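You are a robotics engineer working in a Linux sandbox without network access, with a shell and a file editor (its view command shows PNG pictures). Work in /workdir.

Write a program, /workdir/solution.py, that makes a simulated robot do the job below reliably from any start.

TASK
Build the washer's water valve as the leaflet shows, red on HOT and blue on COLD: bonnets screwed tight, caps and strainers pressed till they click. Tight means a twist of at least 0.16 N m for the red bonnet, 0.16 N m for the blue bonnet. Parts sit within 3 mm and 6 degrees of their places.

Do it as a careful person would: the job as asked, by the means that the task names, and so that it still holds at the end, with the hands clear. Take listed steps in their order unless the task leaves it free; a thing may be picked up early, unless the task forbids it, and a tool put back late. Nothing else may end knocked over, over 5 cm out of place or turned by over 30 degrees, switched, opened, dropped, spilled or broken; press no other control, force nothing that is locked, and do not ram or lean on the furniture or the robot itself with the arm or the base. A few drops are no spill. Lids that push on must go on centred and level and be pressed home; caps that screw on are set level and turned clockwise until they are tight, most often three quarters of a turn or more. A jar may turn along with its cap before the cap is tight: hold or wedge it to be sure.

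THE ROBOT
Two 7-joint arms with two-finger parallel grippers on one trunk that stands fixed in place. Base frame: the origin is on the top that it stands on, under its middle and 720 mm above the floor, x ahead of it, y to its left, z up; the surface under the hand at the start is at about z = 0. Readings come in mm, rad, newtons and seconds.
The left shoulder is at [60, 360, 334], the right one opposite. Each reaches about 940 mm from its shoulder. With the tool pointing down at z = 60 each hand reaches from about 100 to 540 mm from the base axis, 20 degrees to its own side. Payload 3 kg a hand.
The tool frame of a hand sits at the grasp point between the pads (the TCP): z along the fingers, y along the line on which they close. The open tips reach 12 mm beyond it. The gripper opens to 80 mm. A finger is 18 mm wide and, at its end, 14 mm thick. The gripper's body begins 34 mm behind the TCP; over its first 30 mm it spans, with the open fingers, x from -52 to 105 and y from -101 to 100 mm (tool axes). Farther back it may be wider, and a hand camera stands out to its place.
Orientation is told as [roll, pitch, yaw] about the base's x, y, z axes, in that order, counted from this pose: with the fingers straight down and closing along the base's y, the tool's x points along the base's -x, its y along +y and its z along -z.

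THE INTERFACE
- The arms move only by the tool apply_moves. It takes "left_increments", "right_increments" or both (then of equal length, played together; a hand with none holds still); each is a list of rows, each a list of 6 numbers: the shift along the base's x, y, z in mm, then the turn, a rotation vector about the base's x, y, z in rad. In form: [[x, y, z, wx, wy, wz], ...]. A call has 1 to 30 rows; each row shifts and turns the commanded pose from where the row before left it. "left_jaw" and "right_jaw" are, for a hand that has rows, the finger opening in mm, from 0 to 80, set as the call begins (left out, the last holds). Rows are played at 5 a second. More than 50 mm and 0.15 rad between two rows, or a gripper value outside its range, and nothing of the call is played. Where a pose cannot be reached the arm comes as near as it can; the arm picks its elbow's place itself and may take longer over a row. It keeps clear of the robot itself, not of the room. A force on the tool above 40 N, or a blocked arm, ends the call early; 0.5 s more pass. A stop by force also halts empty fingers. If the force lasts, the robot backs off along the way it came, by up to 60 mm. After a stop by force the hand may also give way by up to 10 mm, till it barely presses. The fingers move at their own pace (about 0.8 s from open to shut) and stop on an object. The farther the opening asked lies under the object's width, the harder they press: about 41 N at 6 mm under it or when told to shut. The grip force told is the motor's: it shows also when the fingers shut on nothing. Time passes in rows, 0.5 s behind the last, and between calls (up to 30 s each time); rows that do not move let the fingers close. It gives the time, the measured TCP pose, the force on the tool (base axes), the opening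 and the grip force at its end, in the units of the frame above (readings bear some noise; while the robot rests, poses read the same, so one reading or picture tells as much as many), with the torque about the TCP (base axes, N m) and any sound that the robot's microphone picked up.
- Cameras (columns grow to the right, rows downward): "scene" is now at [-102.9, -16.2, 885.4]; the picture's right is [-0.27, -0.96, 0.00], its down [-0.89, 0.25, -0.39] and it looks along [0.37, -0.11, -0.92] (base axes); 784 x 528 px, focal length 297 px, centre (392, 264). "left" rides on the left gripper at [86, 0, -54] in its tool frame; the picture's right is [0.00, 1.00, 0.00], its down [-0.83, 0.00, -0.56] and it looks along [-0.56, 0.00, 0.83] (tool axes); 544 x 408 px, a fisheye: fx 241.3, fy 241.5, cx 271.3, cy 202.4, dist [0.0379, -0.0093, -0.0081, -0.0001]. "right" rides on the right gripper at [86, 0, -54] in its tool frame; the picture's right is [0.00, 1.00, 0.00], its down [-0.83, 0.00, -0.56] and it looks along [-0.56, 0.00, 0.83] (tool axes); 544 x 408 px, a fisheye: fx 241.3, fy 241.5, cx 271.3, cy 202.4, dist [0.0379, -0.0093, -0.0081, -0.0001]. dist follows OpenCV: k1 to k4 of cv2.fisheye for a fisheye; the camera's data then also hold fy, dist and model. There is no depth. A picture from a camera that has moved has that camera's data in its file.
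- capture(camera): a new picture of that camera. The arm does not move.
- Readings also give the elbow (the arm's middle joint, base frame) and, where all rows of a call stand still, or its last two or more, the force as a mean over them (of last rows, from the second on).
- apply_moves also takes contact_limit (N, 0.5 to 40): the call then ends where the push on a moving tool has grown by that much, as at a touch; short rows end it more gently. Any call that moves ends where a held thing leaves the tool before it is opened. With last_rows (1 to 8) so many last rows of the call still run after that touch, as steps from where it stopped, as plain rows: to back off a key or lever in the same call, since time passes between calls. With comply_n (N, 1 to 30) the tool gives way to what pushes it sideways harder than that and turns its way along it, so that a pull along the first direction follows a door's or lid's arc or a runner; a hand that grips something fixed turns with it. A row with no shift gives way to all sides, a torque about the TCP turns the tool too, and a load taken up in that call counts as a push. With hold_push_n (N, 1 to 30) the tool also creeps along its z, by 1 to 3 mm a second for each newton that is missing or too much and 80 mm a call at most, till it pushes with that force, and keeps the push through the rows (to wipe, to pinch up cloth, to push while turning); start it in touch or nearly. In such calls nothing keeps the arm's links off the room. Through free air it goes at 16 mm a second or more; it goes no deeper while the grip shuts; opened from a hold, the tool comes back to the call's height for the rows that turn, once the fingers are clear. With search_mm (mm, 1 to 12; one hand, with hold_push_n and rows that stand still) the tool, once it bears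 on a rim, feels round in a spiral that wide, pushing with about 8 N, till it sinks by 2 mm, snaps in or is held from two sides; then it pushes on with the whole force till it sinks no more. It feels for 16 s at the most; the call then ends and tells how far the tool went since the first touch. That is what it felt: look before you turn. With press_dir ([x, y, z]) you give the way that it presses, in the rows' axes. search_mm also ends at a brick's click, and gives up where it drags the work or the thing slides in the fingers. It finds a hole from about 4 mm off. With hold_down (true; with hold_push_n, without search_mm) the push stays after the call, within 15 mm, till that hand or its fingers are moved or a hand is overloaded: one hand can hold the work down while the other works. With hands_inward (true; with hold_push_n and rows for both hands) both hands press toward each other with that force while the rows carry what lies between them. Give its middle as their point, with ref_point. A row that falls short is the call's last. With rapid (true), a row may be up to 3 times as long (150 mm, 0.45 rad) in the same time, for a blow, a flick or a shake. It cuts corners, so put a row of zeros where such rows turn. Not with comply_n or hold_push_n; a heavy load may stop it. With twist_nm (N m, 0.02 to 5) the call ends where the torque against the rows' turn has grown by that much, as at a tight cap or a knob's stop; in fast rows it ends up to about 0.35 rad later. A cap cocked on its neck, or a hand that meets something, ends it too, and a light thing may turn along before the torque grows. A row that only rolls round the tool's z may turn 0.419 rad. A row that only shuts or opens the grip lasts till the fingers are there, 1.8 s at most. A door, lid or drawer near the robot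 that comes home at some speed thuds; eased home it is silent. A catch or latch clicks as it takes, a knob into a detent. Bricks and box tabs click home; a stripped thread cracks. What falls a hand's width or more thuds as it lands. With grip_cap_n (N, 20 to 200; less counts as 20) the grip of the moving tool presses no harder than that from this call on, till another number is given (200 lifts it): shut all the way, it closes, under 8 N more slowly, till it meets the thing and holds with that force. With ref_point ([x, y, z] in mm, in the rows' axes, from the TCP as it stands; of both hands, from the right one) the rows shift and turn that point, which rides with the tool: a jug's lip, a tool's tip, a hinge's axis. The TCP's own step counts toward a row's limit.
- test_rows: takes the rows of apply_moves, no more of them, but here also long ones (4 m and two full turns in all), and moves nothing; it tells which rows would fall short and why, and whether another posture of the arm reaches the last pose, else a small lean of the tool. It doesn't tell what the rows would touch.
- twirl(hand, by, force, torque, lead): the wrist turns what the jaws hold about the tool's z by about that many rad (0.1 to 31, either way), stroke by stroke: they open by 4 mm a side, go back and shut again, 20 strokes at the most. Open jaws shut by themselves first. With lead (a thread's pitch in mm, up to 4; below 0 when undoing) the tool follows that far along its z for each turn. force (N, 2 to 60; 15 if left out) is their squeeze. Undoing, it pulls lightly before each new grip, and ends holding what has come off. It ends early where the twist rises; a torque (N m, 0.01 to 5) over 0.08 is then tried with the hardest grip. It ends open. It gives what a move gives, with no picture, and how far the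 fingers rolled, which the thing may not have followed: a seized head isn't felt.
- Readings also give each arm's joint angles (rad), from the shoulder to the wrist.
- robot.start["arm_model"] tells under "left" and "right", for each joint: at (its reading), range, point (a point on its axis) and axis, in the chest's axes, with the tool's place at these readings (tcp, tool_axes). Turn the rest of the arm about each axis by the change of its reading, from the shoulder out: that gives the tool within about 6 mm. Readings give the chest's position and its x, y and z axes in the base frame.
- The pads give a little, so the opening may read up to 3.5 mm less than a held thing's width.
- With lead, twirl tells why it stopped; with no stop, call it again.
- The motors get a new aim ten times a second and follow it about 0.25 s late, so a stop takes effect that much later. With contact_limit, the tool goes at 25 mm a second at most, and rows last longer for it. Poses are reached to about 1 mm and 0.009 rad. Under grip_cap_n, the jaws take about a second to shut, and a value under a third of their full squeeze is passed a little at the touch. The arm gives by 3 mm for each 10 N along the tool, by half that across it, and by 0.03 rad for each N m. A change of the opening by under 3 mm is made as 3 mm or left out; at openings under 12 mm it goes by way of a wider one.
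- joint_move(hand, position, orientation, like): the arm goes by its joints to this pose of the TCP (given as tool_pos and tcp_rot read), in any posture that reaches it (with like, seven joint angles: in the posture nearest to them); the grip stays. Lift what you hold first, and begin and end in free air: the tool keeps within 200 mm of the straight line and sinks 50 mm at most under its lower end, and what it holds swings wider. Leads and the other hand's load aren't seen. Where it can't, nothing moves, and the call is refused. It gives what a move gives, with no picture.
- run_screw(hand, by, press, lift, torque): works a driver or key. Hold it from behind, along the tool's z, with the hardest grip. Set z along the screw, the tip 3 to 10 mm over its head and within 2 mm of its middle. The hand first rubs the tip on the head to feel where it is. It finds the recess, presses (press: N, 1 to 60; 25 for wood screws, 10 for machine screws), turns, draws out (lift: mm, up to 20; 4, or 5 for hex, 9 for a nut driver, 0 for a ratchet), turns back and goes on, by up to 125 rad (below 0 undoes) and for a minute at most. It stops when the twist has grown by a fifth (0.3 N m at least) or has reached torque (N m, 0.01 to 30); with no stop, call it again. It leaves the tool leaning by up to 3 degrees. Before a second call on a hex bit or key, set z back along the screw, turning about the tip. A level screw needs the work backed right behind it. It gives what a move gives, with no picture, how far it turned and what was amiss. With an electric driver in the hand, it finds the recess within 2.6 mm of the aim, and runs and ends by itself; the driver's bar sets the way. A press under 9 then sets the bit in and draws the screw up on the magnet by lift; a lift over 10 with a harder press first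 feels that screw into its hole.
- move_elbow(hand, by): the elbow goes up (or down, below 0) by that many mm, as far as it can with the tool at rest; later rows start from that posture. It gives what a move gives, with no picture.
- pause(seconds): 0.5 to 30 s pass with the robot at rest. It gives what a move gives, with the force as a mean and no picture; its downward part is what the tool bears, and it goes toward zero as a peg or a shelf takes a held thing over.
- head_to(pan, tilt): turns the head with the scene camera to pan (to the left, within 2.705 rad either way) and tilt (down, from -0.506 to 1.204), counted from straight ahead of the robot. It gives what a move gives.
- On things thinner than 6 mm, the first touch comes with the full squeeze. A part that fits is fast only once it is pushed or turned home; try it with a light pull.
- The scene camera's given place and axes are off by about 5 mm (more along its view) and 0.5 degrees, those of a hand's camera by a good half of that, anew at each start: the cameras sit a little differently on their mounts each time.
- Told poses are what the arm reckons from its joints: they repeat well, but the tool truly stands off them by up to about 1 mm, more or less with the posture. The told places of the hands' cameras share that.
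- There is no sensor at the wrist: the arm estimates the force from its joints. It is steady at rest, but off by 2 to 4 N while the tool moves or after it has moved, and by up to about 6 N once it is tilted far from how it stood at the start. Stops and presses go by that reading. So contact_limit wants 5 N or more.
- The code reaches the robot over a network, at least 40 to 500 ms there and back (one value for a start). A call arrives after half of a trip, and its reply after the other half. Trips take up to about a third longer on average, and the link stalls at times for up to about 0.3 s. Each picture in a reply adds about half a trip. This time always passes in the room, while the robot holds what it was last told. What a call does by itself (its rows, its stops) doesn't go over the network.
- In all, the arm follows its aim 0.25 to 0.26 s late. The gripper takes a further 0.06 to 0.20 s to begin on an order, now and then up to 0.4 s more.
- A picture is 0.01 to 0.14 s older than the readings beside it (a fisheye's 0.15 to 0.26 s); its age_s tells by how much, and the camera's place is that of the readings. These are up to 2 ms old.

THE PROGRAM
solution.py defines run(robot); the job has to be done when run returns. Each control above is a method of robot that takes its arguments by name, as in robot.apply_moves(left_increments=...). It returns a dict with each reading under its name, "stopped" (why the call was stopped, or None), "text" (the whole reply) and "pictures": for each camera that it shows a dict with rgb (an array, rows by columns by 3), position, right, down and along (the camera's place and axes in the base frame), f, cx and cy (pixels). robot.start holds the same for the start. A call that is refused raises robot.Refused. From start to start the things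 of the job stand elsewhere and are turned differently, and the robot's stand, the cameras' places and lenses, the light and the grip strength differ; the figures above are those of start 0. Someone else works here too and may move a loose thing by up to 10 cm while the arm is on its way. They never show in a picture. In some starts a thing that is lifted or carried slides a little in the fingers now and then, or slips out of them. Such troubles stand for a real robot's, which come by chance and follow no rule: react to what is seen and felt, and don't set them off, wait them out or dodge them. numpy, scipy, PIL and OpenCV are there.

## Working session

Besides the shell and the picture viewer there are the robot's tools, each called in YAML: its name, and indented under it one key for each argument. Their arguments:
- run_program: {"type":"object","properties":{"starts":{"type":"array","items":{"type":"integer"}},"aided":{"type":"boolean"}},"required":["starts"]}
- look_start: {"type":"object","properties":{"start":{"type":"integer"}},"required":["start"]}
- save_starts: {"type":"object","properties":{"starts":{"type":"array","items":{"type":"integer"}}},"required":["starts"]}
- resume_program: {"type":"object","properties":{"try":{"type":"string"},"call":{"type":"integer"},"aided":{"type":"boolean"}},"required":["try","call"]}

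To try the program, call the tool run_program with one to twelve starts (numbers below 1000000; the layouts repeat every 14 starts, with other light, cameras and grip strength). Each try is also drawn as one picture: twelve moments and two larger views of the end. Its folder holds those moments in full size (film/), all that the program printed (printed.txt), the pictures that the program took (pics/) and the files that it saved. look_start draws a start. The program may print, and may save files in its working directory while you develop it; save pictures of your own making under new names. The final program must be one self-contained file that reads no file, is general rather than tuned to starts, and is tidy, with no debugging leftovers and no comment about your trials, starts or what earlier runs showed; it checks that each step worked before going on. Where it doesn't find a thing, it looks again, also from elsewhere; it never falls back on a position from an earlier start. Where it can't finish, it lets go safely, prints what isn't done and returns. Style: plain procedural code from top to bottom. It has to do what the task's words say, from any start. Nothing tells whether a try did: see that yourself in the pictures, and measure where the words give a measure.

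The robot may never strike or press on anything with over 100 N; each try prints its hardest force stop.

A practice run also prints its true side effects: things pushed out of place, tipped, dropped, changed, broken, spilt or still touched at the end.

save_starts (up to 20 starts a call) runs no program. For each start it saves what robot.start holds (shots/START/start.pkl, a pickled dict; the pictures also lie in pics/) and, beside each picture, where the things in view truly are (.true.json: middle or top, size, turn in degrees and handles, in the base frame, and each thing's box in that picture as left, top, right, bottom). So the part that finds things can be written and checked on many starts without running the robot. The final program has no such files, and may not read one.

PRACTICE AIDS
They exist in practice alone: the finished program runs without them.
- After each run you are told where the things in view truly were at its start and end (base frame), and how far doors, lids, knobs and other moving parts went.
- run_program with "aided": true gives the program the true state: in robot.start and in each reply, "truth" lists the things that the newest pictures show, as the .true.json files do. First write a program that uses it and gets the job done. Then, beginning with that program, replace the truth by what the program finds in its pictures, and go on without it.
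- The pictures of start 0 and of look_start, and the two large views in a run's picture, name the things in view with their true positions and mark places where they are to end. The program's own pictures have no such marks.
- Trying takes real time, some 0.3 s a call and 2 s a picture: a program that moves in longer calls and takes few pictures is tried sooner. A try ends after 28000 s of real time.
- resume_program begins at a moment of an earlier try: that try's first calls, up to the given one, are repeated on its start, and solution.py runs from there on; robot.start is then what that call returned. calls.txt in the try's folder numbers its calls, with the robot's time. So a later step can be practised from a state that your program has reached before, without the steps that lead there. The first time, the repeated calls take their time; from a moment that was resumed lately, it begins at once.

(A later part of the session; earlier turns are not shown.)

```bash
cd /workdir; cat src/10_head.py src/20_shapes.py src/30_kin.py src/40_plan.py
```

```text
"""Builds the washer's water valve in the leaflet's order:
diaphragms, bonnets, plungers, coils, caps, strainers.

Lengths are in mm, angles in rad. A pose is a 4 x 4 matrix in the base frame.
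"""
import cv2
import numpy as np
from scipy.spatial.distance import cdist
from scipy.spatial.transform import Rotation

UP = np.array([0.0, 0.0, 1.0])
HANDS = ("left", "right")
S = {}  # all that is known about the robot and the room during a run


class Trouble(Exception):
    """A step did not work."""


# ---------------------------------------------------------------- poses

def pose(position=(0, 0, 0), turn=(0, 0, 0)):
    """The pose with this position and rotation vector."""
    T = np.eye(4)
    T[:3, :3] = cv2.Rodrigues(np.array(turn, float))[0]
    T[:3, 3] = position
    return T


def apply(T, points):
    return np.asarray(points, float) @ T[:3, :3].T + T[:3, 3]


def shifted(T, by):
    return pose(by) @ T


def nudged(T, values):
    """The pose shifted and turned about its own origin, along the base's axes."""
    out = pose(turn=values[3:]) @ T
    out[:3, 3] = T[:3, 3] + values[:3]
    return out


def unit(v):
    return v / np.maximum(np.linalg.norm(v, axis=-1, keepdims=True), 1e-9)


def turn_between(A, B):
    return Rotation.from_matrix(B[:3, :3] @ A[:3, :3].T).as_rotvec()


def tool_pose(position, yaw, lean=0.0):
    """The fingers point down; a positive lean raises the camera's side."""
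    return pose(position, yaw * UP) @ pose(turn=(0, np.pi + lean, 0))


# ---------------------------------------------------------------- shapes

def drum(radius, z0, z1, colour, x=0.0, y=0.0):
    return pose((x, y, (z0 + z1) / 2)), np.array([radius, radius, (z1 - z0) / 2]), True, colour


def block(x0, x1, y0, y1, z0, z1, colour):
    low, high = np.array([x0, y0, z0], float), np.array([x1, y1, z1], float)
    return pose((low + high) / 2), (high - low) / 2, False, colour


def placed(T, shape):
    return [(T @ piece[0],) + piece[1:] for piece in shape]


def grown(shape, by):
    return [(T, half + by, is_round, colour) for T, half, is_round, colour in shape]


# Each part stands on the origin of its own frame; its first piece is its heart. The coil's terminals point along y.
SHAPES = {
    "diaphragm": [drum(12.5, 1.3, 4.7, "black"), drum(9, 0, 1.3, "black"), drum(8.2, 4.7, 6.2, "black"),
                  drum(8.2, 6.2, 7.4, "cream"), drum(3.7, 7.4, 18, "cream")],
    "plunger": [drum(4.8, 1.2, 51, "steel"), drum(4, 0, 52, "steel")],
    "coil": [drum(18, 7, 26.6, "yellow"), drum(18, 0, 7, "black"), drum(18, 26.6, 34, "black"),
             block(-8, 8, 15, 24, 11, 23, "black"), block(-4.4, -3.6, 24, 31, 14, 20, "yellow"),
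             block(3.6, 4.4, 24, 31, 14, 20, "yellow")],
    "strainer": [drum(9.4, 5, 13, "gauze"), drum(8.4, 0, 6, "gauze"), drum(12.5, 13, 15, "white"),
                 drum(4.6, 15, 28, "white")],
    "holder": [block(-55, 55, -20, 20, 0, 22, "wood")],
    "leaflet": [(pose((0, -20.5, 132.5), (1.053, 0, 0)), np.array([210, 152.5, 1]), False, "paper"),
                (pose((0, 75.5, 132.5), (1.724, 0, 0)), np.array([210, 134, 1]), False, "paper"),
                block(-210, 210, -96, 96, 0, 1, "paper")],
}
HOLDER_HOLES = [(-28, 0, 6), (28, 0, 6)]
RESTS = {  # the tilts at which a thing can rest on the table
    "diaphragm": (0, 2.2), "bonnet": (0, 1.87), "plunger": (0, np.pi / 2), "coil": (0, np.pi / 2),
    "cap": (0, np.pi / 2, np.pi), "strainer": (0, 1.27, 2.16, np.pi), "holder": (0,), "valve": (0,), "leaflet": (0,)}

# The valve's frame lies on the table midway between the seats, with y toward the outlet.
SEAT_X = {"red": -40.0, "blue": 40.0}
INLET_Y = -56.0
SHAPES["valve"] = [block(-85, 85, -85, 35, 0, 3, "plate"),
                   block(-22, 22, -11, 11, 12, 35, "cream"), block(-7, 7, 0, 57, 17, 31, "cream")]
for _colour, _x in SEAT_X.items():
    SHAPES[_colour + " bonnet"] = [drum(21.2, 1, 16, _colour), drum(20, 0, 17, _colour),
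                                   drum(7.5, 17, 59.9, "steel or gauze or " + _colour), drum(5.2, 59.9, 60, "black")]
    SHAPES[_colour + " cap"] = [drum(12.7, 0, 23.5, _colour), drum(11.2, 23.5, 26, _colour)]
    SHAPES["valve"] += [
        drum(20, 3, 43.9, "cream", _x), drum(3.75, 43.9, 44, "black", _x),
        block(_x - 10, _x + 10, INLET_Y, 0, 8, 28, "cream"),
        drum(13.7, 3, 40.9, "cream", _x, INLET_Y), drum(10.2, 40.9, 41, "bore", _x, INLET_Y),
        drum(14.3, 24, 28, _colour, _x, INLET_Y),
        block(_x - 18, _x + 18, -83.5, -72.5, 3, 3.1, _colour)]

# The corners of the leaflet, which stands like a tent and whose face leans back along its y.
LEAFLET = np.array([(x, y, z) for x in (-210, 210) for y, z in ((-96, 0), (55, 265), (96, 0))], float)


def family(kind):
    return kind.split()[-1]


def shape_of(thing):
    return placed(thing["pose"], SHAPES[thing["kind"]])


def shapes_of(things):
    return [piece for thing in things for piece in shape_of(thing)]


def tilt_of(T):
    return np.arccos(np.clip(T[2, 2], -1, 1))


def is_upright(thing):
    return tilt_of(thing["pose"]) < 0.4


def is_lying(thing):
    return 0.4 <= tilt_of(thing["pose"]) < 2.8


def has_heading(thing):
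    return is_lying(thing) or thing["kind"] in ("coil", "holder", "valve", "leaflet")


def reach_along(shape, direction):
    """How far a shape reaches in a direction."""
    ends = []
    for T, half, is_round, _ in shape:
        x, y, z = np.abs(direction @ T[:3, :3]) * half
        ends.append(T[:3, 3] @ direction + z + (np.hypot(x, y) if is_round else x + y))
    return max(ends)


def middle_height(kind):
    return reach_along(SHAPES[kind], UP) / 2


def middle_of(thing):
    return apply(thing["pose"], middle_height(thing["kind"]) * UP)


def heart_of(thing):
    return apply(thing["pose"], SHAPES[thing["kind"]][0][0][:3, 3])


def end_for_end(thing):
    return thing["pose"] @ pose(2 * middle_height(thing["kind"]) * UP, (0, np.pi, 0))


def attitudes(kind):
    """The ways in which a thing can stand or lie, the rare ones after a fall; a coil rolls onto its terminals."""
    return [pose(turn=(0, tilt, 0)) @ pose(turn=-0.49 * UP * (kind == "coil" and tilt > 0))
            for tilt in RESTS[family(kind)][:4 if kind == "strainer" and kind in S["fell"] else 2]]


def settled(kind, T):
    """The attitude that a part takes when it is let go in a pose."""
    fall = min((rest - tilt_of(T) for rest in RESTS[family(kind)]), key=abs)
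    return pose(turn=fall * unit(np.cross(UP, T[:3, 2]))) @ T


def rest_pose(kind, spot, yaw, attitude):
    """The pose of a thing that touches the table with its middle over the spot, in an attitude turned by yaw."""
    T = pose(spot, yaw * UP) @ shifted(attitude, -attitude[:3, 3]) @ pose(-middle_height(kind) * UP)
    return shifted(T, reach_along(placed(T, SHAPES[kind]), -UP) * UP)


# ---------------------------------------------------------------- the arms' kinematics

SIDE = {"left": 1, "right": -1}
LINKS = [(0, 334, 0), (0, 0, -1), (0, 316, 1), (82.5, 0, 1), (-82.5, 384, -1), (0, 0, 1), (88, 0, 1)]
TOOL_LENGTH = 207.0
JOINT_ZERO = np.array([0, 0, 0, 0, 0, np.pi, 0])
JOINT_LOW = np.array([-2.862, -1.728, -2.862, 0.105, -2.862, -0.576, -3.648])
JOINT_HIGH = np.array([2.862, 1.728, 2.862, 3.037, 2.862, 3.124, 2.077])


def other(hand):
    return "left" if hand == "right" else "right"


def joint_signs(hand):
    s = -SIDE[hand]
    return np.array([s, 1, s, -1, s, -1, s])


def link_poses(hand, joints):
    """For each row of joint angles: the poses of the base, the seven links and the tool."""
    angles = np.atleast_2d(joints) * joint_signs(hand) + JOINT_ZERO
    out = np.empty((len(angles), 9, 4, 4))
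    out[:, 0] = pose((60, 360 * SIDE[hand], 0))
    for k, (a, d, twist) in enumerate(LINKS):
        spin = np.tile(np.eye(4), (len(angles), 1, 1))
        spin[:, 0, 0] = spin[:, 1, 1] = np.cos(angles[:, k])
        spin[:, 1, 0] = np.sin(angles[:, k])
        spin[:, 0, 1] = -spin[:, 1, 0]
        spin[:, 2, 3] = d
        out[:, k + 1] = out[:, k] @ pose((a, 0, 0), (twist * np.pi / 2, 0, 0)) @ spin
    out[:, 8] = out[:, 7] @ pose((0, 0, TOOL_LENGTH), np.pi * UP)
    return out


def postures(hand, T, step=0.06):
    """The joint angles that put the tool at T, over the whole range of the last joint."""
    signs = joint_signs(hand)
    t7 = np.arange(JOINT_LOW[6], JOINT_HIGH[6], step) * signs[6]
    x6 = np.sin(t7)[:, None] * T[:3, 1] - np.cos(t7)[:, None] * T[:3, 0]
    y6 = -T[:3, 2]
    z6 = np.cross(x6, y6)
    wrist = T[:3, 3] + TOOL_LENGTH * y6 - 88 * x6 - (60, 360 * SIDE[hand], 334)
    upper, lower = np.hypot(316, 82.5), np.hypot(384, 82.5)
    found = []
    with np.errstate(invalid="ignore", divide="ignore"):
        bend = np.arccos((upper ** 2 + lower ** 2 - (wrist ** 2).sum(1)) / (2 * upper * lower))
        t4 = np.arctan2(316, 82.5) + np.arctan2(384, 82.5) + bend - 2 * np.pi
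        c4, s4 = np.cos(t4)[:, None], np.sin(t4)[:, None]
        along, across = 384 + 316 * c4 - 82.5 * s4, 316 * s4 + 82.5 * c4 - 82.5
        wx, wy = (wrist * x6).sum(1), wrist @ y6
        rise = np.arcsin(along[:, 0] / np.hypot(wx, wy))
        for t6 in (rise - np.arctan2(wy, wx), np.pi - rise - np.arctan2(wy, wx)):
            c6, s6 = np.cos(t6)[:, None], np.sin(t6)[:, None]
            x5, z5 = c6 * x6 - s6 * y6, s6 * x6 + c6 * y6
            x4 = (wrist - along * z5) / across
            t5 = np.arctan2((x4 * z6).sum(1), (x4 * x5).sum(1))
            x3, y3, z3 = c4 * x4 - s4 * z5, np.cross(z5, x4), s4 * x4 + c4 * z5
            for flip in (1, -1):
                t1, t2 = np.arctan2(flip * z3[:, 1], flip * z3[:, 0]), flip * np.arccos(z3[:, 2])
                z2 = np.stack([-np.sin(t1), np.cos(t1), 0 * t1], 1)
                t3 = np.arctan2((z2 * x3).sum(1), (z2 * y3).sum(1))
                q = (np.stack([t1, t2, t3, t4, t5, t6, t7], 1) - JOINT_ZERO) * signs
                q = (q - JOINT_LOW) % (2 * np.pi) + JOINT_LOW
                found.append(q[(q < JOINT_HIGH).all(1)])
    return np.concatenate(found)


def joint_room(joints):
    """How far each posture is from the nearest end of a joint."""
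    return np.minimum(joints - JOINT_LOW, JOINT_HIGH - joints).min(-1)


def follow(hand, joints, goal, steps):
    """The postures that straight rows to the pose goal lead through, from each given posture."""
    q = np.atleast_2d(joints)
    way = []
    for k in list(range(steps, 0, -1)) + [1]:
        F = link_poses(hand, q)
        tool, axes = F[:, 8], F[:, 1:8, :3, 2] * joint_signs(hand)[:, None]
        levers = np.cross(axes, tool[:, None, :3, 3] - F[:, 1:8, :3, 3]) / 1000
        J = np.concatenate([levers, axes], 2)
        turn = Rotation.from_matrix(goal[:3, :3] @ tool[:, :3, :3].transpose(0, 2, 1)).as_rotvec()
        error = np.concatenate([(goal[:3, 3] - tool[:, :3, 3]) / 1000, turn], 1) / k
        gram = J.transpose(0, 2, 1) @ J + 1e-5 * np.eye(6)
        q = q + (J @ np.linalg.solve(gram, error[..., None]))[..., 0]
        way.append(q)
    return np.stack(way, 1)


# ---------------------------------------------------------------- the robot's bulk, as balls

ARM_BALLS = np.array([  # link, centre in the link's frame, radius
    (0, 0, 0, 30, 80), (0, 0, 0, 100, 68), (0, -85, 30, 25, 70), (0, -85, -30, 25, 70),
    (1, 0, 0, -170, 60), (1, 0, -15, -115, 60), (1, 0, -45, -60, 58), (1, 0, -30, 0, 62), (1, 0, -75, 0, 58),
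    (2, 0, 0, 30, 62), (2, 0, 0, 75, 58), (2, 0, -60, 45, 58), (2, 0, -120, 15, 60), (2, 0, -170, 0, 60),
    (3, 0, 0, -105, 60), (3, 25, 10, -60, 60), (3, 55, 35, -30, 55), (3, 82, 60, 0, 55), (3, 82, 20, 0, 58),
    (4, 0, 0, 20, 58), (4, 0, 0, 60, 55), (4, -30, 30, 35, 55), (4, -60, 60, 10, 60), (4, -82, 100, 0, 60),
    (5, 0, 0, -225, 60), (5, 0, 30, -185, 58), (5, 0, 65, -140, 40), (5, 0, 80, -95, 38),
    (5, 0, 85, -55, 42), (5, 0, 80, 0, 52), (5, 0, 45, 0, 52),
    (6, 0, 0, 10, 53), (6, 45, 0, 10, 52), (6, 88, 38, 0, 48), (6, 88, -10, 0, 52),
    (7, 0, 0, 72, 50), (7, 0, 58, 82, 30), (7, 0, -58, 82, 30), (7, 0, 88, 90, 15), (7, 0, -88, 90, 15)], float)
HAND_BALLS = np.array(  # in the tool's frame: the palm, the box behind it, the camera and its stalk
    [(x, y, -44, 11) for x in (-11, 11) for y in np.linspace(-91, 91, 15)]
    + [(0, y, z, r) for z, r in ((-62, 25), (-84, 27)) for y in np.linspace(-78, 78, 8)]
    + [(x, y, z, 10) for x in (-30, -45) for y in (-11, 11) for z in (-52, -72)]
    + [(95, -5, -65, 20), (95, 5, -65, 20), (72, 0, -75, 10), (56, 0, -82, 10), (38, 0, -89, 12)], float)
POST_BALLS = np.array(
    [(0, 0, 20, 52), (0, 0, 60, 42)] + [(x, y, 92, 22) for x in (-70, -40, -10, 20, 48) for y in (-14, 14)]
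    + [(13 - 0.22 * z, 0, z, 22) for z in range(120, 760, 22)] + [(-120, 0, 900, 120)], float)

BASE_BALLS = np.array(  # the room round an arm's base that the robot keeps both hands out of
    [(60, 0, 25, 98), (60, 0, 70, 98), (60, 0, 112, 96), (-20, 0, 30, 98)]
    + [(60, 0, z, 70) for z in (170, 220, 270, 330)], float)


def base_balls(hand):
    return BASE_BALLS + (0, 360 * SIDE[hand], 0, 0)


def hand_balls(jaw):
    finger = [(x, jaw / 2 + y, z, r) for x, y, z, r in
              ((-3, 7, 5, 7), (3, 7, 5, 7), (-3, 8, -4, 8), (3, 8, -4, 8), (0, 13, -15, 12), (0, 15, -26, 13))]
    return np.concatenate([HAND_BALLS, finger, np.array(finger) * (1, -1, 1, 1)])


def carried(poses, balls):
    """The balls, given in a frame, for each of that frame's poses."""
    centres = balls[:, :3] @ poses[:, :3, :3].transpose(0, 2, 1) + poses[:, None, :3, 3]
    return np.concatenate([centres, np.broadcast_to(balls[:, 3:], centres.shape[:2] + (1,))], 2)


def arm_balls(hand, frames):
    """The left arm is the mirror image of the right one."""
    balls = []
    for k in range(8):
        link = ARM_BALLS[ARM_BALLS[:, 0] == k, 1:]
        link[:, 2 if k in (2, 4, 6) else 1] *= -SIDE[hand]
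        balls.append(carried(frames[:, k], link))
    return np.concatenate(balls, 1)


def robot_balls(hand, joints, jaw):
    """For each posture: the balls of an arm and its hand."""
    frames = link_poses(hand, joints)
    return np.concatenate([arm_balls(hand, frames), carried(frames[:, 8], hand_balls(jaw))], 1)


# ---------------------------------------------------------------- clearance

BEVELS = unit(np.array([(i, j, k) for i in (-1, 0, 1) for j in (-1, 0, 1) for k in (0, 1) if i or j or k]
                       + [(0, -265, 151), (0, 265, 41), (305, -265, 151), (-305, -265, 151)], float))
LOW_THINGS = 62.0  # no loose part stands higher


def table_gap(balls):
    """For each row of balls: the gap to the table."""
    return (balls[..., 2] - balls[..., 3]).min(1)


def ball_gap(balls, others):
    """For each row of balls: the gap to the nearest of the other balls."""
    gaps = (cdist(balls[..., :3].reshape(-1, 3), others[:, :3]) - others[:, 3]).min(1)
    return (gaps.reshape(balls.shape[:2]) - balls[..., 3]).min(1)


def room_gap(balls):
    """For each row of balls: the gap to the wall, to the shelf on it and to the leaflet."""
    p = balls[..., :3]
    wall = S["wall"][3] - p @ S["wall"][:3]
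    shelf = np.maximum(wall - 270, 0.87 * (600 + 0.55 * wall - p[..., 2]))
    local = apply(np.linalg.inv(S["leaflet"]["pose"]), p)
    leaflet = (local @ BEVELS.T - (LEAFLET @ BEVELS.T).max(0)).max(-1)
    return (np.minimum(np.minimum(wall, shelf), leaflet) - balls[..., 3]).min(1)


def shape_gap(balls, shape):
    """For each row of balls: the gap to a shape that stands on the table."""
    gaps = np.full(balls.shape[:2], 40.0)
    low = balls[..., 2] - balls[..., 3] < 160
    p, gap = balls[low][:, :3], gaps[low] + balls[low][:, 3]
    for T, half, is_round, _ in shape:
        near = np.abs(p - T[:3, 3]).max(1) < half.max() * 1.5 + 100
        if near.any():
            d = np.abs((p[near] - T[:3, 3]) @ T[:3, :3])
            if is_round:
                d = np.stack([np.hypot(d[:, 0], d[:, 1]), 0 * d[:, 0], d[:, 2]], 1)
            gap[near] = np.minimum(gap[near], np.linalg.norm(np.maximum(d - half, 0), axis=1))
    gaps[low] = gap - balls[low][:, 3]
    return gaps.min(1)


def surroundings(hand, without=()):
    """What an arm has to keep clear of, on the table and of the robot, once the other arm rests."""
    things = [t for t in S["fixed"] + S["loose"] if not any(t is w for w in without)]
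    idle = S["rest"][other(hand)] if S["working"] == other(hand) else S["joints"][other(hand)]
    other_arm = robot_balls(other(hand), idle, 80)[0, 4:]
    other_arm[2:, 3] += 20  # the robot wants a wide berth between its arms
    return {"shape": shapes_of(things), "foot": base_balls(hand),
            "robot": np.concatenate([POST_BALLS, base_balls(other(hand)), other_arm])}


def hand_spare(around, balls):
    """For each row of a hand's balls: the room that it has to spare."""
    return np.min([shape_gap(balls, around["shape"]) - 2, table_gap(balls) - 1, room_gap(balls) - 14,
                   ball_gap(balls, around["robot"]) - 10, ball_gap(balls, around["foot"]) - 10], 0)


def arm_spare(hand, around, frames):
    """For each posture: the room that the moving links have to spare."""
    balls = arm_balls(hand, frames)
    shoulder, wrist, balls = balls[:, None, 4:14], balls[:, -9:, None], balls[:, 9:]
    folded = np.linalg.norm((wrist - shoulder)[..., :3], axis=3) - (wrist + shoulder)[..., 3]
    return np.min([shape_gap(balls, around["shape"]) - 10, table_gap(balls) - 25,
                   room_gap(balls) - 25, ball_gap(balls, around["robot"]) - 12,
                   ball_gap(balls[:, -9:], around["foot"]) - 10, folded.min((1, 2)) - 34], 0)


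def load_balls(hand):
    """Balls round what the hand holds, in the tool's frame."""
    pieces = shape_of(S["held"]) if S["held"] and S["working"] == hand else []
    return np.array([np.r_[T[:3, 3] + end * T[:3, 2] * max(half[2] - half[0], 0), half[0]]
                     for T, half, _, _ in pieces for end in (-1, 1)]).reshape(-1, 4)


def travel_spare(hand, around, joints):
    """The same for postures on the way, where hand and load stay high and point down."""
    frames = link_poses(hand, joints)
    balls = carried(frames[:, 8], np.concatenate([hand_balls(S["jaw"][hand]), load_balls(hand)]))
    return np.min([arm_spare(hand, around, frames), hand_spare(around, balls) - 12, table_gap(balls) - LOW_THINGS - 8,
                   -100 * (frames[:, 8, 2, 2] + 0.35), 300 * (joint_room(joints) - 0.08)], 0)


# ---------------------------------------------------------------- ways through the joints' space

JOINT_WEIGHT = np.array([1.0, 1.0, 0.8, 0.8, 0.5, 0.5, 0.25])
RANDOM = np.random.default_rng(1)


def joint_distance(a, b):
    return np.linalg.norm((a - b) * JOINT_WEIGHT, axis=-1)


def find_way(hand, goal):
    """Postures to pass on the way to the goal, or None: two trees grow till they meet, then corners are cut."""
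    around, start = surroundings(hand), S["joints"][hand]
    ends = np.array([start, goal])
    lack = np.minimum(travel_spare(hand, around, ends), 0) - 1.5

    def free_part(a, b):
        line = np.linspace(a, b, int(joint_distance(a, b) / 0.035) + 2)
        allowed = (lack + 25 * joint_distance(line[:, None], ends)).min(1)
        blocked = np.flatnonzero(travel_spare(hand, around, line) < np.minimum(allowed, 0))
        return 1.0 if len(blocked) == 0 else max(blocked[0] - 2, 0) / len(line)

    def grow(tree, target):
        branch = min(tree, key=lambda b: joint_distance(b[-1], target))
        part = free_part(branch[-1], target)
        if part > 0:
            tree.append(branch + [branch[-1] + part * (target - branch[-1])])
        return part

    trees, came = [[[start]], [[goal]]], S["came"][hand][:-1]
    met = grow(trees[0], goal) == 1
    for k in range(1500):
        if met:
            break
        target = start + RANDOM.random() * (goal - start) + RANDOM.normal(size=7) * min(0.15 + 0.01 * k, 1.0)
        if came and k % 2 == 0:  # the way that led into a tight corner also leads out of it
            target = came.pop()
        if grow(trees[k % 2], target) > 0:
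            met = grow(trees[1 - k % 2], trees[k % 2][-1][-1]) == 1
    if not met:
        return None
    way = trees[0][-1] + trees[1][-1][-2::-1]
    for _ in range(30 if len(way) > 2 else 0):
        i, j = np.sort(RANDOM.integers(len(way) - 1, size=2))
        a, b = (way[k] + RANDOM.random() * (way[k + 1] - way[k]) for k in (i, j))
        if i < j and free_part(a, b) == 1:
            way = way[:i + 1] + [a, b] + way[j + 1:]
    short = [0]
    while short[-1] < len(way) - 1:
        i = short[-1]
        short.append(next(j for j in range(len(way) - 1, i, -1) if j == i + 1 or free_part(way[i], way[j]) == 1))
    return [way[k] for k in short[1:]]


def best_posture(hand, around, tools, near):
    """(cost, posture) at the first tool pose from which straight rows pass all the others, or None."""
    q = postures(hand, tools[0])
    q = q[joint_room(q) > 0.13]
    if len(q) == 0:
        return None
    spare = arm_spare(hand, around, link_poses(hand, q))
    cost = (joint_distance(q, near) + 0.5 * np.abs(q[:, 2]) + 0.3 * np.abs(q[:, 4])
            + 4 * np.maximum(0.4 - joint_room(q), 0) + 0.05 * np.maximum(25 - spare, 0))
    order = [k for k in np.argsort(cost) if spare[k] > 0]
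    order = np.array(order[:: len(order) // 14 + 1], int)
    now = q[order]
    for before, tool in zip(tools, tools[1:]):
        if len(order) == 0:
            break
        length, turn = np.linalg.norm((tool - before)[:3, 3]), np.linalg.norm(turn_between(before, tool))
        way = follow(hand, now, tool, int(length / 35 + turn / 0.15) + 2)
        frames = link_poses(hand, way.reshape(-1, 7))
        spare = arm_spare(hand, around, frames).reshape(way.shape[:2]).min(1)
        miss = np.linalg.norm(link_poses(hand, way[:, -1])[:, 8, :3, 3] - tool[:3, 3], axis=1)
        room = joint_room(way).min(1)
        cost[order] += 4 * np.maximum(0.3 - room, 0) + 0.05 * np.maximum(15 - spare, 0)
        good = (room > 0.1) & (spare > 0) & (miss < 1) & (np.abs(np.diff(way, axis=1)).max((1, 2)) < 0.35)
        order, now = order[good], way[good, -1]
    if len(order) == 0:
        return None
    best = order[np.argmin(cost[order])]
    return cost[best], q[best]
```

```bash
cd /workdir; cat src/45_move.py src/50_camera.py src/55_edges.py
```

```text
# ---------------------------------------------------------------- moving

DOWN = pose(turn=(0, np.pi, 0))


def note(reply):
    """Keeps the readings of a reply."""
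    for hand in HANDS:
        T = pose(reply[hand + "_tool_pos"])
        T[:3, :3] = Rotation.from_euler("xyz", reply[hand + "_tcp_rot"]).as_matrix() @ DOWN[:3, :3]
        S["tool"][hand] = T
        S["joints"][hand] = np.array(reply[hand + "_joint angles"])
        S["jaw"][hand] = reply[hand + "_grip_width"]
    S["clicked"] = S["clicked"] or any(sound in str(reply.get("heard")) for sound in ("snap", "click"))
    return reply


def play(hand, rows, jaw=None, **options):
    """Plays rows, and keeps the pose that they command, which the arm only comes near."""
    rows = np.asarray(rows, float)
    options[hand + "_increments"] = rows.tolist()
    if jaw is not None:
        options[hand + "_jaw"] = float(jaw)
    aim = nudged(aim_of(hand), rows.sum(0))
    reply = note(S["robot"].apply_moves(**options))
    S["aim"][hand] = S["tool"][hand] if reply["stopped"] or "hold_push_n" in options else aim
    return reply


def aim_of(hand):
    aim = S["aim"].get(hand, S["tool"][hand])
    near = miss(hand, aim) < 1.6 and np.linalg.norm(turn_between(aim, S["tool"][hand])) < 0.02
    return aim if near else S["tool"][hand]


def slide(hand, goal, step=25.0, **options):
    """Moves the tool straight to a pose."""
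    now = aim_of(hand)
    shift, turn = goal[:3, 3] - now[:3, 3], turn_between(now, goal)
    count = min(int(max(np.linalg.norm(shift) / step, np.linalg.norm(turn) / 0.12)) + 1, 30)
    return play(hand, np.tile(np.r_[shift, turn] / count, (count, 1)), **options)


def miss(hand, goal):
    return np.linalg.norm(S["tool"][hand][:3, 3] - goal[:3, 3])


def set_jaw(hand, width, **options):
    return play(hand, np.zeros((3, 6)), width, **options)


def joint_step(hand, joints):
    """Goes to a posture by the joints; tells whether the robot took the move."""
    T = link_poses(hand, joints)[0, 8]
    angles = Rotation.from_matrix(T[:3, :3] @ DOWN[:3, :3]).as_euler("xyz")
    try:
        note(S["robot"].joint_move(hand=hand, position=T[:3, 3].tolist(), orientation=angles.tolist(),
                                   like=joints.tolist()))
    except S["robot"].Refused:
        return False
    S["aim"][hand] = T
    return True


def is_tame(hand, a, b):
    """Whether joint_move takes the straight way between two postures."""
    p = link_poses(hand, np.linspace(a, b, 9))[:, 8, :3, 3]
    return (np.linalg.norm(p - np.linspace(p[0], p[-1], 9), axis=1).max() < 110
            and p[:, 2].min() > min(p[0, 2], p[-1, 2]) - 25 and joint_distance(a, b) < 1.5)


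def travel(hand, goal):
    """Takes the arm to a posture through free air, and tells whether it got there.

    A step that the robot refuses is cut short, and at last made by rows."""
    way, passed = find_way(hand, goal), [S["joints"][hand]]
    for _ in range(60):
        if not way:
            break
        here, T = S["joints"][hand], link_poses(hand, way[0])[0, 8]
        if not (is_tame(hand, here, way[0]) and joint_step(hand, way[0])):
            if joint_distance(here, way[0]) > 0.2:
                way.insert(0, (here + way[0]) / 2)
                continue
            slide(hand, T)
        passed.append(S["joints"][hand])
        S["came"][hand], S["ceiling"] = passed, S["tool"][hand][2, 3]
        check_hold(hand)
        if miss(hand, T) > 12 or len(way) == 1:
            return miss(hand, T) <= 12
        way = way[1:] if joint_distance(S["joints"][hand], way[0]) < 0.15 else find_way(hand, goal)
    return False


def rise(hand):
    """Lifts the hand straight back to the height that it came down from."""
    lack = S["ceiling"] - S["tool"][hand][2, 3]
    if lack > 3:
        slide(hand, shifted(aim_of(hand), lack * UP), step=15)
    check_hold(hand)


def check_hold(hand):
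    if S["held"] and S["working"] == hand and S["jaw"][hand] < 3:
        kind, S["held"] = S["held"]["kind"], None
        S["fell"][kind] = S["lost at"] = S["tool"][hand][:3, 3] * (1, 1, 0)
        raise Trouble(f"the {kind} slipped out of the fingers")


def resting_posture(hand):
    """A folded posture, swung away from the work as far as the room allows."""
    x, y = S["middle"][:2] - (60, 360 * SIDE[hand])
    best = []
    for lift, bend in ((-1.2, 2.8), (-0.9, 2.8), (-0.9, 2.6), (-0.6, 2.7), (-0.3, 2.6)):
        pans = -SIDE[hand] * np.arctan2(y, x) - np.arange(0, 2.4, 0.1)
        q = np.array([(pan, lift, 0, bend, 0, np.pi - bend - lift, -0.8) for pan in pans])
        balls = robot_balls(hand, q, 80)[:, 9:]
        away = np.linalg.norm(balls[..., :2] - S["middle"][:2], axis=2).min(1)
        spare = np.minimum(room_gap(balls) - 35, 100 * joint_room(q) - 20)
        passable = np.cumsum(room_gap(balls[:, 15:]) < 20) == 0
        best += list(zip(away + 10 * pans + 50 * np.minimum(spare, 0) + 1000 * passable, q))
    return max(best, key=lambda b: b[0])[1]


# ---------------------------------------------------------------- cameras

def camera_pose(picture):
    T = np.eye(4)
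    axes = np.stack([picture["right"], picture["down"], picture["along"]], 1)
    T[:3, :3] = Rotation.from_matrix(axes).as_matrix()
    T[:3, 3] = picture["position"]
    return T


def lens_factor(view, angle):
    return np.polyval(np.r_[view["dist"][::-1], 1], angle ** 2)


def project(view, points):
    x, y, z = np.moveaxis((np.asarray(points, float) - view["pose"][:3, 3]) @ view["pose"][:3, :3], -1, 0)
    if view["dist"] is None:
        scale = 1 / np.maximum(z, 1.0)
    else:
        r = np.hypot(x, y) + 1e-9
        angle = np.arctan2(r, z)
        scale = angle * lens_factor(view, np.minimum(angle, 1.3)) / r
    return np.stack([x * scale, y * scale], -1) * view["focal"] + view["centre"]


def rays(view, pixels):
    flat = (np.asarray(pixels, float) - view["centre"]) / view["focal"]
    ahead = np.ones_like(flat[..., :1])
    if view["dist"] is not None:
        r = angle = np.linalg.norm(flat, axis=-1, keepdims=True) + 1e-9
        for _ in range(6):
            angle = r / lens_factor(view, np.minimum(angle, 1.3))
        flat, ahead = flat / r * np.sin(angle), np.cos(angle)
    return unit(np.concatenate([flat, ahead], -1)) @ view["pose"][:3, :3].T


def on_level(view, pixels, z=0.0):
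    """Where the pixels' rays meet the height z."""
    eye, d = view["pose"][:3, 3], rays(view, pixels)
    return eye + d * (z - eye[2]) / np.minimum(d[..., 2:], -1e-3)


def sample(image, pixels, how=cv2.INTER_LINEAR):
    """The image's values at an array of pixels; zero outside it."""
    at = np.asarray(pixels, np.float32)
    grid = at if at.ndim == 3 else at.reshape(1, -1, 2)
    return cv2.remap(image, grid, None, how).reshape(at.shape[:-1] + image.shape[2:])


def make_view(camera, picture):
    """A picture with its corrected camera pose and its colours counted from the table's."""
    rgb = cv2.GaussianBlur(picture["rgb"].astype(np.float32), (0, 0), 0.7)
    fisheye = picture.get("model") == "fisheye"
    view = {"camera": camera, "rgb": rgb, "told": camera_pose(picture),
            "dist": np.array(picture["dist"]) if fisheye else None,
            "focal": np.array([picture["f"], picture.get("fy", picture["f"])]),
            "centre": np.array([picture["cx"], picture["cy"]])}
    view["pose"] = view["told"] @ S["mount"].get(camera, np.eye(4))
    view["pixels"] = np.dstack(np.meshgrid(np.arange(rgb.shape[1]), np.arange(rgb.shape[0]))).astype(float)
    view["rays"] = rays(view, view["pixels"][::2, ::2] + 0.5)
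    view["blur"] = 3.0 if camera in S["mount"] else 9.0
    view["lit"] = np.linalg.norm(view["pixels"] - view["centre"], axis=2) < (262 if fisheye else 1e4)
    r, g, b = np.moveaxis(np.log(rgb + 10), 2, 0)
    light, warmth, green = np.log(picture["rgb"] + np.float32(10)).mean(2), r - b, g - (r + b) / 2
    usable = view["lit"] & (light > 3.8) & (warmth > -0.62)
    table = usable & (warmth < np.percentile(warmth[usable], 3) + 0.08)
    warmth, green = warmth - np.median(warmth[table]), green - np.median(green[table])
    view["table"] = usable & (np.abs(warmth) < 0.1)
    weight = view["table"].astype(np.float32)
    around = ((cv2.blur(light * weight, (41, 41)) + 0.01 * np.median(light[table]))
              / (cv2.blur(weight, (41, 41)) + 0.01))
    view["colour"] = np.dstack([light - around, warmth, green]).astype(np.float32)
    view["hidden"] = robot_mask(view)
    return view


def cast(shape, eye, directions):
    """For each ray: the distance to the shape and the number of the piece that it meets, or -1."""
    depth = np.full(directions.shape[:-1], np.inf)
    piece = np.full(directions.shape[:-1], -1)
    for k, (T, half, is_round, _) in enumerate(shape):
        o, d = (eye - T[:3, 3]) @ T[:3, :3], directions @ T[:3, :3] + 1e-12
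        middle, spread = -o / d, half / np.abs(d)
        near, far = middle - spread, middle + spread
        if is_round:
            a, b = d[..., 0] ** 2 + d[..., 1] ** 2, d[..., :2] @ o[:2]
            square = b * b - a * (o[:2] @ o[:2] - half[0] ** 2)
            root = np.sqrt(np.maximum(square, 0))
            near = np.maximum(near[..., 2], (-b - root) / a)
            far = np.minimum(far[..., 2], (-b + root) / a)
        else:
            near, far = near.max(-1), far.min(-1)
        hit = (near < far) & (near > 0) & (near < depth)
        depth[hit], piece[hit] = near[hit], k
    return depth, piece


def draw_balls(view, mask, balls, spare):
    """Marks the pixels that the balls cover."""
    seen = balls[:, :3] - view["pose"][:3, 3]
    distance = np.linalg.norm(seen, axis=1)
    for towards, far, radius in zip(unit(seen), distance, balls[:, 3] + spare):
        if far > 1.3 * radius and towards @ view["pose"][:3, 2] > -0.1:
            u = unit(np.cross(towards, (0.3, 0.5, 0.8)))
            ring = np.cos(RING)[:, None] * u + np.sin(RING)[:, None] * np.cross(towards, u)
            points = view["pose"][:3, 3] + towards * np.sqrt(far ** 2 - radius ** 2) + ring * radius
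            draw_hull(view, mask, points)


def draw_hull(view, mask, points):
    pixels = np.clip(project(view, points), -3000, 3000).round().astype(np.int32)
    cv2.fillConvexPoly(mask, cv2.convexHull(pixels), 1)


RING = np.arange(12) * np.pi / 6


def robot_mask(view):
    mask = np.zeros(view["rgb"].shape[:2], np.uint8)
    draw_balls(view, mask, POST_BALLS[:-1], 8)
    for hand in HANDS:
        foot = [(x, 360 * SIDE[hand] + y, 8, 26) for x in (-75, -40, -5, 30, 65) for y in (-76, 76)]
        draw_balls(view, mask, np.array(foot), 0)
        balls = robot_balls(hand, S["joints"][hand], S["jaw"][hand])[0]
        if hand == view["camera"]:
            draw_balls(view, mask, balls[:13], 4)
            draw_balls(view, mask, balls[len(ARM_BALLS):len(ARM_BALLS) + len(HAND_BALLS)], 1)
            for side in (-1, 1):
                for y0, y1, z0, z1 in ((0, 15, -12, 13), (8, 27, -36, -6)):
                    corners = [(x, side * (S["jaw"][hand] / 2 + y), z)
                               for x in (-10, 10) for y in (y0, y1) for z in (z0, z1)]
                    draw_hull(view, mask, apply(S["tool"][hand], corners))
        else:
            draw_balls(view, mask, balls, 8)
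    return (mask > 0) | ~view["lit"]


# ---------------------------------------------------------------- fitting shapes to edges
# An edge point is a row: place, direction, and +1 or -1 where its outer or inner side is the lighter one.

def ring_edge(x, y, z, radius, sign=0, count=32):
    a = (np.arange(count) + 0.5) * 2 * np.pi / count
    c, s, zero = np.cos(a), np.sin(a), np.zeros(count)
    return np.stack([x + radius * c, y + radius * s, z + zero, -s, c, zero, sign + zero], 1)


def line_edge(a, b):
    a, b = np.array(a, float), np.array(b, float)
    count = int(np.sqrt(np.linalg.norm(b - a)) * 1.4) + 1
    along = (np.arange(count)[:, None] + 0.5) / count
    return np.concatenate([a + along * (b - a), np.tile(np.r_[unit(b - a), 0], (count, 1))], 1)


def moved_edges(T, edges):
    return np.concatenate([apply(T, edges[:, :3]), edges[:, 3:6] @ T[:3, :3].T, edges[:, 6:]], 1)


def valve_edges():
    edges = [line_edge((-85, y, 3), (85, y, 3)) for y in (-85, 35)]
    for x in SEAT_X.values():
        side = 85 * np.sign(x)
        edges += [ring_edge(x, 0, 44, 3.75, 1, 24), ring_edge(x, 0, 50, 13.75, 1), ring_edge(x, 0, 50, 16.7, -1),
                  ring_edge(x, INLET_Y, 41, 10.2, 1, 40), ring_edge(x, INLET_Y, 41, 13.7, -1),
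                  line_edge((side, -85, 3), (side, 35, 3))]
    return np.concatenate(edges)


def shape_edges(shape, eye):
    """The edges between colours that a shape shows to the eye, both in the shape's frame."""
    edges = []
    for T, (a, b, c), is_round, _ in shape:
        if is_round:
            x, y, _ = apply(np.linalg.inv(T), eye)
            own = [ring_edge(0, 0, z, a, 0, int(12 + 1.6 * a)) for z in (-c, c)]
            if np.hypot(x, y) > 1.2 * a:
                for t in np.arctan2(y, x) + np.arccos(a / np.hypot(x, y)) * np.array([-1, 1]):
                    own.append(line_edge((a * np.cos(t), a * np.sin(t), -c), (a * np.cos(t), a * np.sin(t), c)))
        else:
            corners = np.array([(i * a, j * b, k * c) for i in (-1, 1) for j in (-1, 1) for k in (-1, 1)])
            own = [line_edge(corners[i], corners[i + bit]) for i in range(8) for bit in (1, 2, 4)
                   if not i & bit and np.abs(corners[i] - corners[i + bit]).max() > 5]
        edges.append(moved_edges(T, np.concatenate(own)))
    edges = np.concatenate(edges)
    across = 0.7 * unit(np.cross(edges[:, :3] - eye, edges[:, 3:6]))
    colours = np.array([piece[3] for piece in shape] + ["none"])
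    one, two = (colours[cast(shape, eye, unit(edges[:, :3] + side * across - eye))[1]] for side in (-1, 1))
    return edges[one != two]


def in_sight(view, points, shape):
    eye = view["pose"][:3, 3]
    depth, _ = cast(shape, eye, unit(points - eye))
    free = sample((~view["hidden"]).astype(np.uint8), project(view, points), cv2.INTER_NEAREST) > 0
    return free & (depth > np.linalg.norm(points - eye, axis=1) - 0.6)


def find_edges(view, edges, reach):
    """Where the picture shows each edge point: pixel, normal and weight."""
    at = project(view, edges[:, :3])
    normal = unit(project(view, edges[:, :3] + 0.1 * edges[:, 3:6]) - at)[:, ::-1] * (-1, 1)
    steps = np.arange(-reach, reach + 0.01, 0.25)
    profile = sample(view["rgb"], at[:, None] + steps[:, None] * normal[:, None], cv2.INTER_CUBIC)
    slope = np.gradient(profile, axis=1)
    sign = edges[:, 6:]
    strength = np.where(sign == 0, np.linalg.norm(slope, axis=2) / 1.7, sign * slope.mean(2))
    best = (strength * (1 - 0.4 * (steps / reach) ** 2)).argmax(1).clip(1, len(steps) - 2)
    before, peak, after = (strength[np.arange(len(best)), best + k] for k in (-1, 0, 1))
    offset = steps[best] + (0.125 * (before - after) / np.minimum(before - 2 * peak + after, -1e-6)).clip(-0.5, 0.5)
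    clear = (peak > 1.0) & (np.abs(offset) < reach - 0.3)
    return at + offset[:, None] * normal, normal, np.where(clear, np.minimum(peak / 4, 1), 0)


def fit_edges(sights, spread, reaches):
    """The values that lay edges onto the pictures, and the share of the edges that is found there.

    A sight is (edges in their own frame, the shape that may hide them, a function from the values to
    the view and the edges' pose); spread tells how far from zero each value is expected to lie."""
    values, spread = np.zeros(len(spread)), np.array(spread, float)
    for reach in reaches:
        matches = []
        for edges, hiding, placing in sights:
            view, T = placing(values)
            seen = edges[in_sight(view, apply(T, edges[:, :3]), hiding(T))]
            if len(seen):
                matches.append((placing, seen[:, :3], find_edges(view, moved_edges(T, seen), reach)))
        if not matches:
            return values, 0.0

        def offsets(v):
            return np.concatenate([((project(view, apply(T, points)) - at) * normal).sum(1)
                                   for placing, points, (at, normal, _) in matches for view, T in [placing(v)]])

        weight = np.concatenate([found[2] for _, _, found in matches])
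        for _ in range(3):
            off = offsets(values)
            J = np.stack([(offsets(values + 0.01 * step) - off) * 100 for step in np.diag(spread)], 1)
            trust = weight / (1 + (off / (0.22 * reach)) ** 2) / (0.35 * reach) ** 2
            gain = (J.T * trust) @ J + np.eye(len(spread))
            values = values - spread * np.linalg.solve(gain, (J.T * trust) @ off + values / spread)
    return values, np.mean((weight > 0) & (np.abs(offsets(values)) < 0.9))


def held_shape():
    return placed(S["tool"][S["working"]], shape_of(S["held"])) if S["held"] else []


def valve_sight(placing):
    rest = shapes_of(S["fixed"][1:] + S["loose"]) + held_shape()
    return valve_edges(), lambda T: placed(T, SHAPES["valve"]) + rest, placing


def calibrate(views, valve):
    """Fits the camera's place on the hand and the valve's pose to pictures from several sides."""
    def placing(view):
        return lambda v: (dict(view, pose=view["told"] @ pose(v[:3], v[3:6])),
                          nudged(valve, np.r_[v[6:8], 0, 0, 0, v[8]]))

    values, share = fit_edges([valve_sight(placing(view)) for view in views],
                              [3, 3, 4, 0.006, 0.006, 0.006, 4, 4, 0.03], (9, 7, 5, 4, 3, 2, 2))
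    return pose(values[:3], values[3:6]), placing(views[0])(values)[1], share


def fit_valve(view, valve):
    values, _ = fit_edges([valve_sight(lambda v: (view, nudged(valve, v)))],
                          [1, 1, 0.4, 0.003, 0.003, 0.005], (4, 3, 2, 2))
    return nudged(valve, values)


def fit_thing(view, thing, spread, reaches, frame, others=()):
    """Refines a thing's pose; the spread is told along the axes of frame, and about its origin."""
    shape = SHAPES[thing["kind"]]
    edges = shape_edges(shape, apply(np.linalg.inv(thing["pose"]), view["pose"][:3, 3]))
    own, hiding = np.linalg.inv(frame) @ thing["pose"], shapes_of(others)

    def placing(v):
        return view, frame @ pose(v[:3], v[3:]) @ own

    values, share = fit_edges([(edges, lambda T: placed(T, shape) + hiding, placing)], spread, reaches)
    return placing(values)[1], share
```

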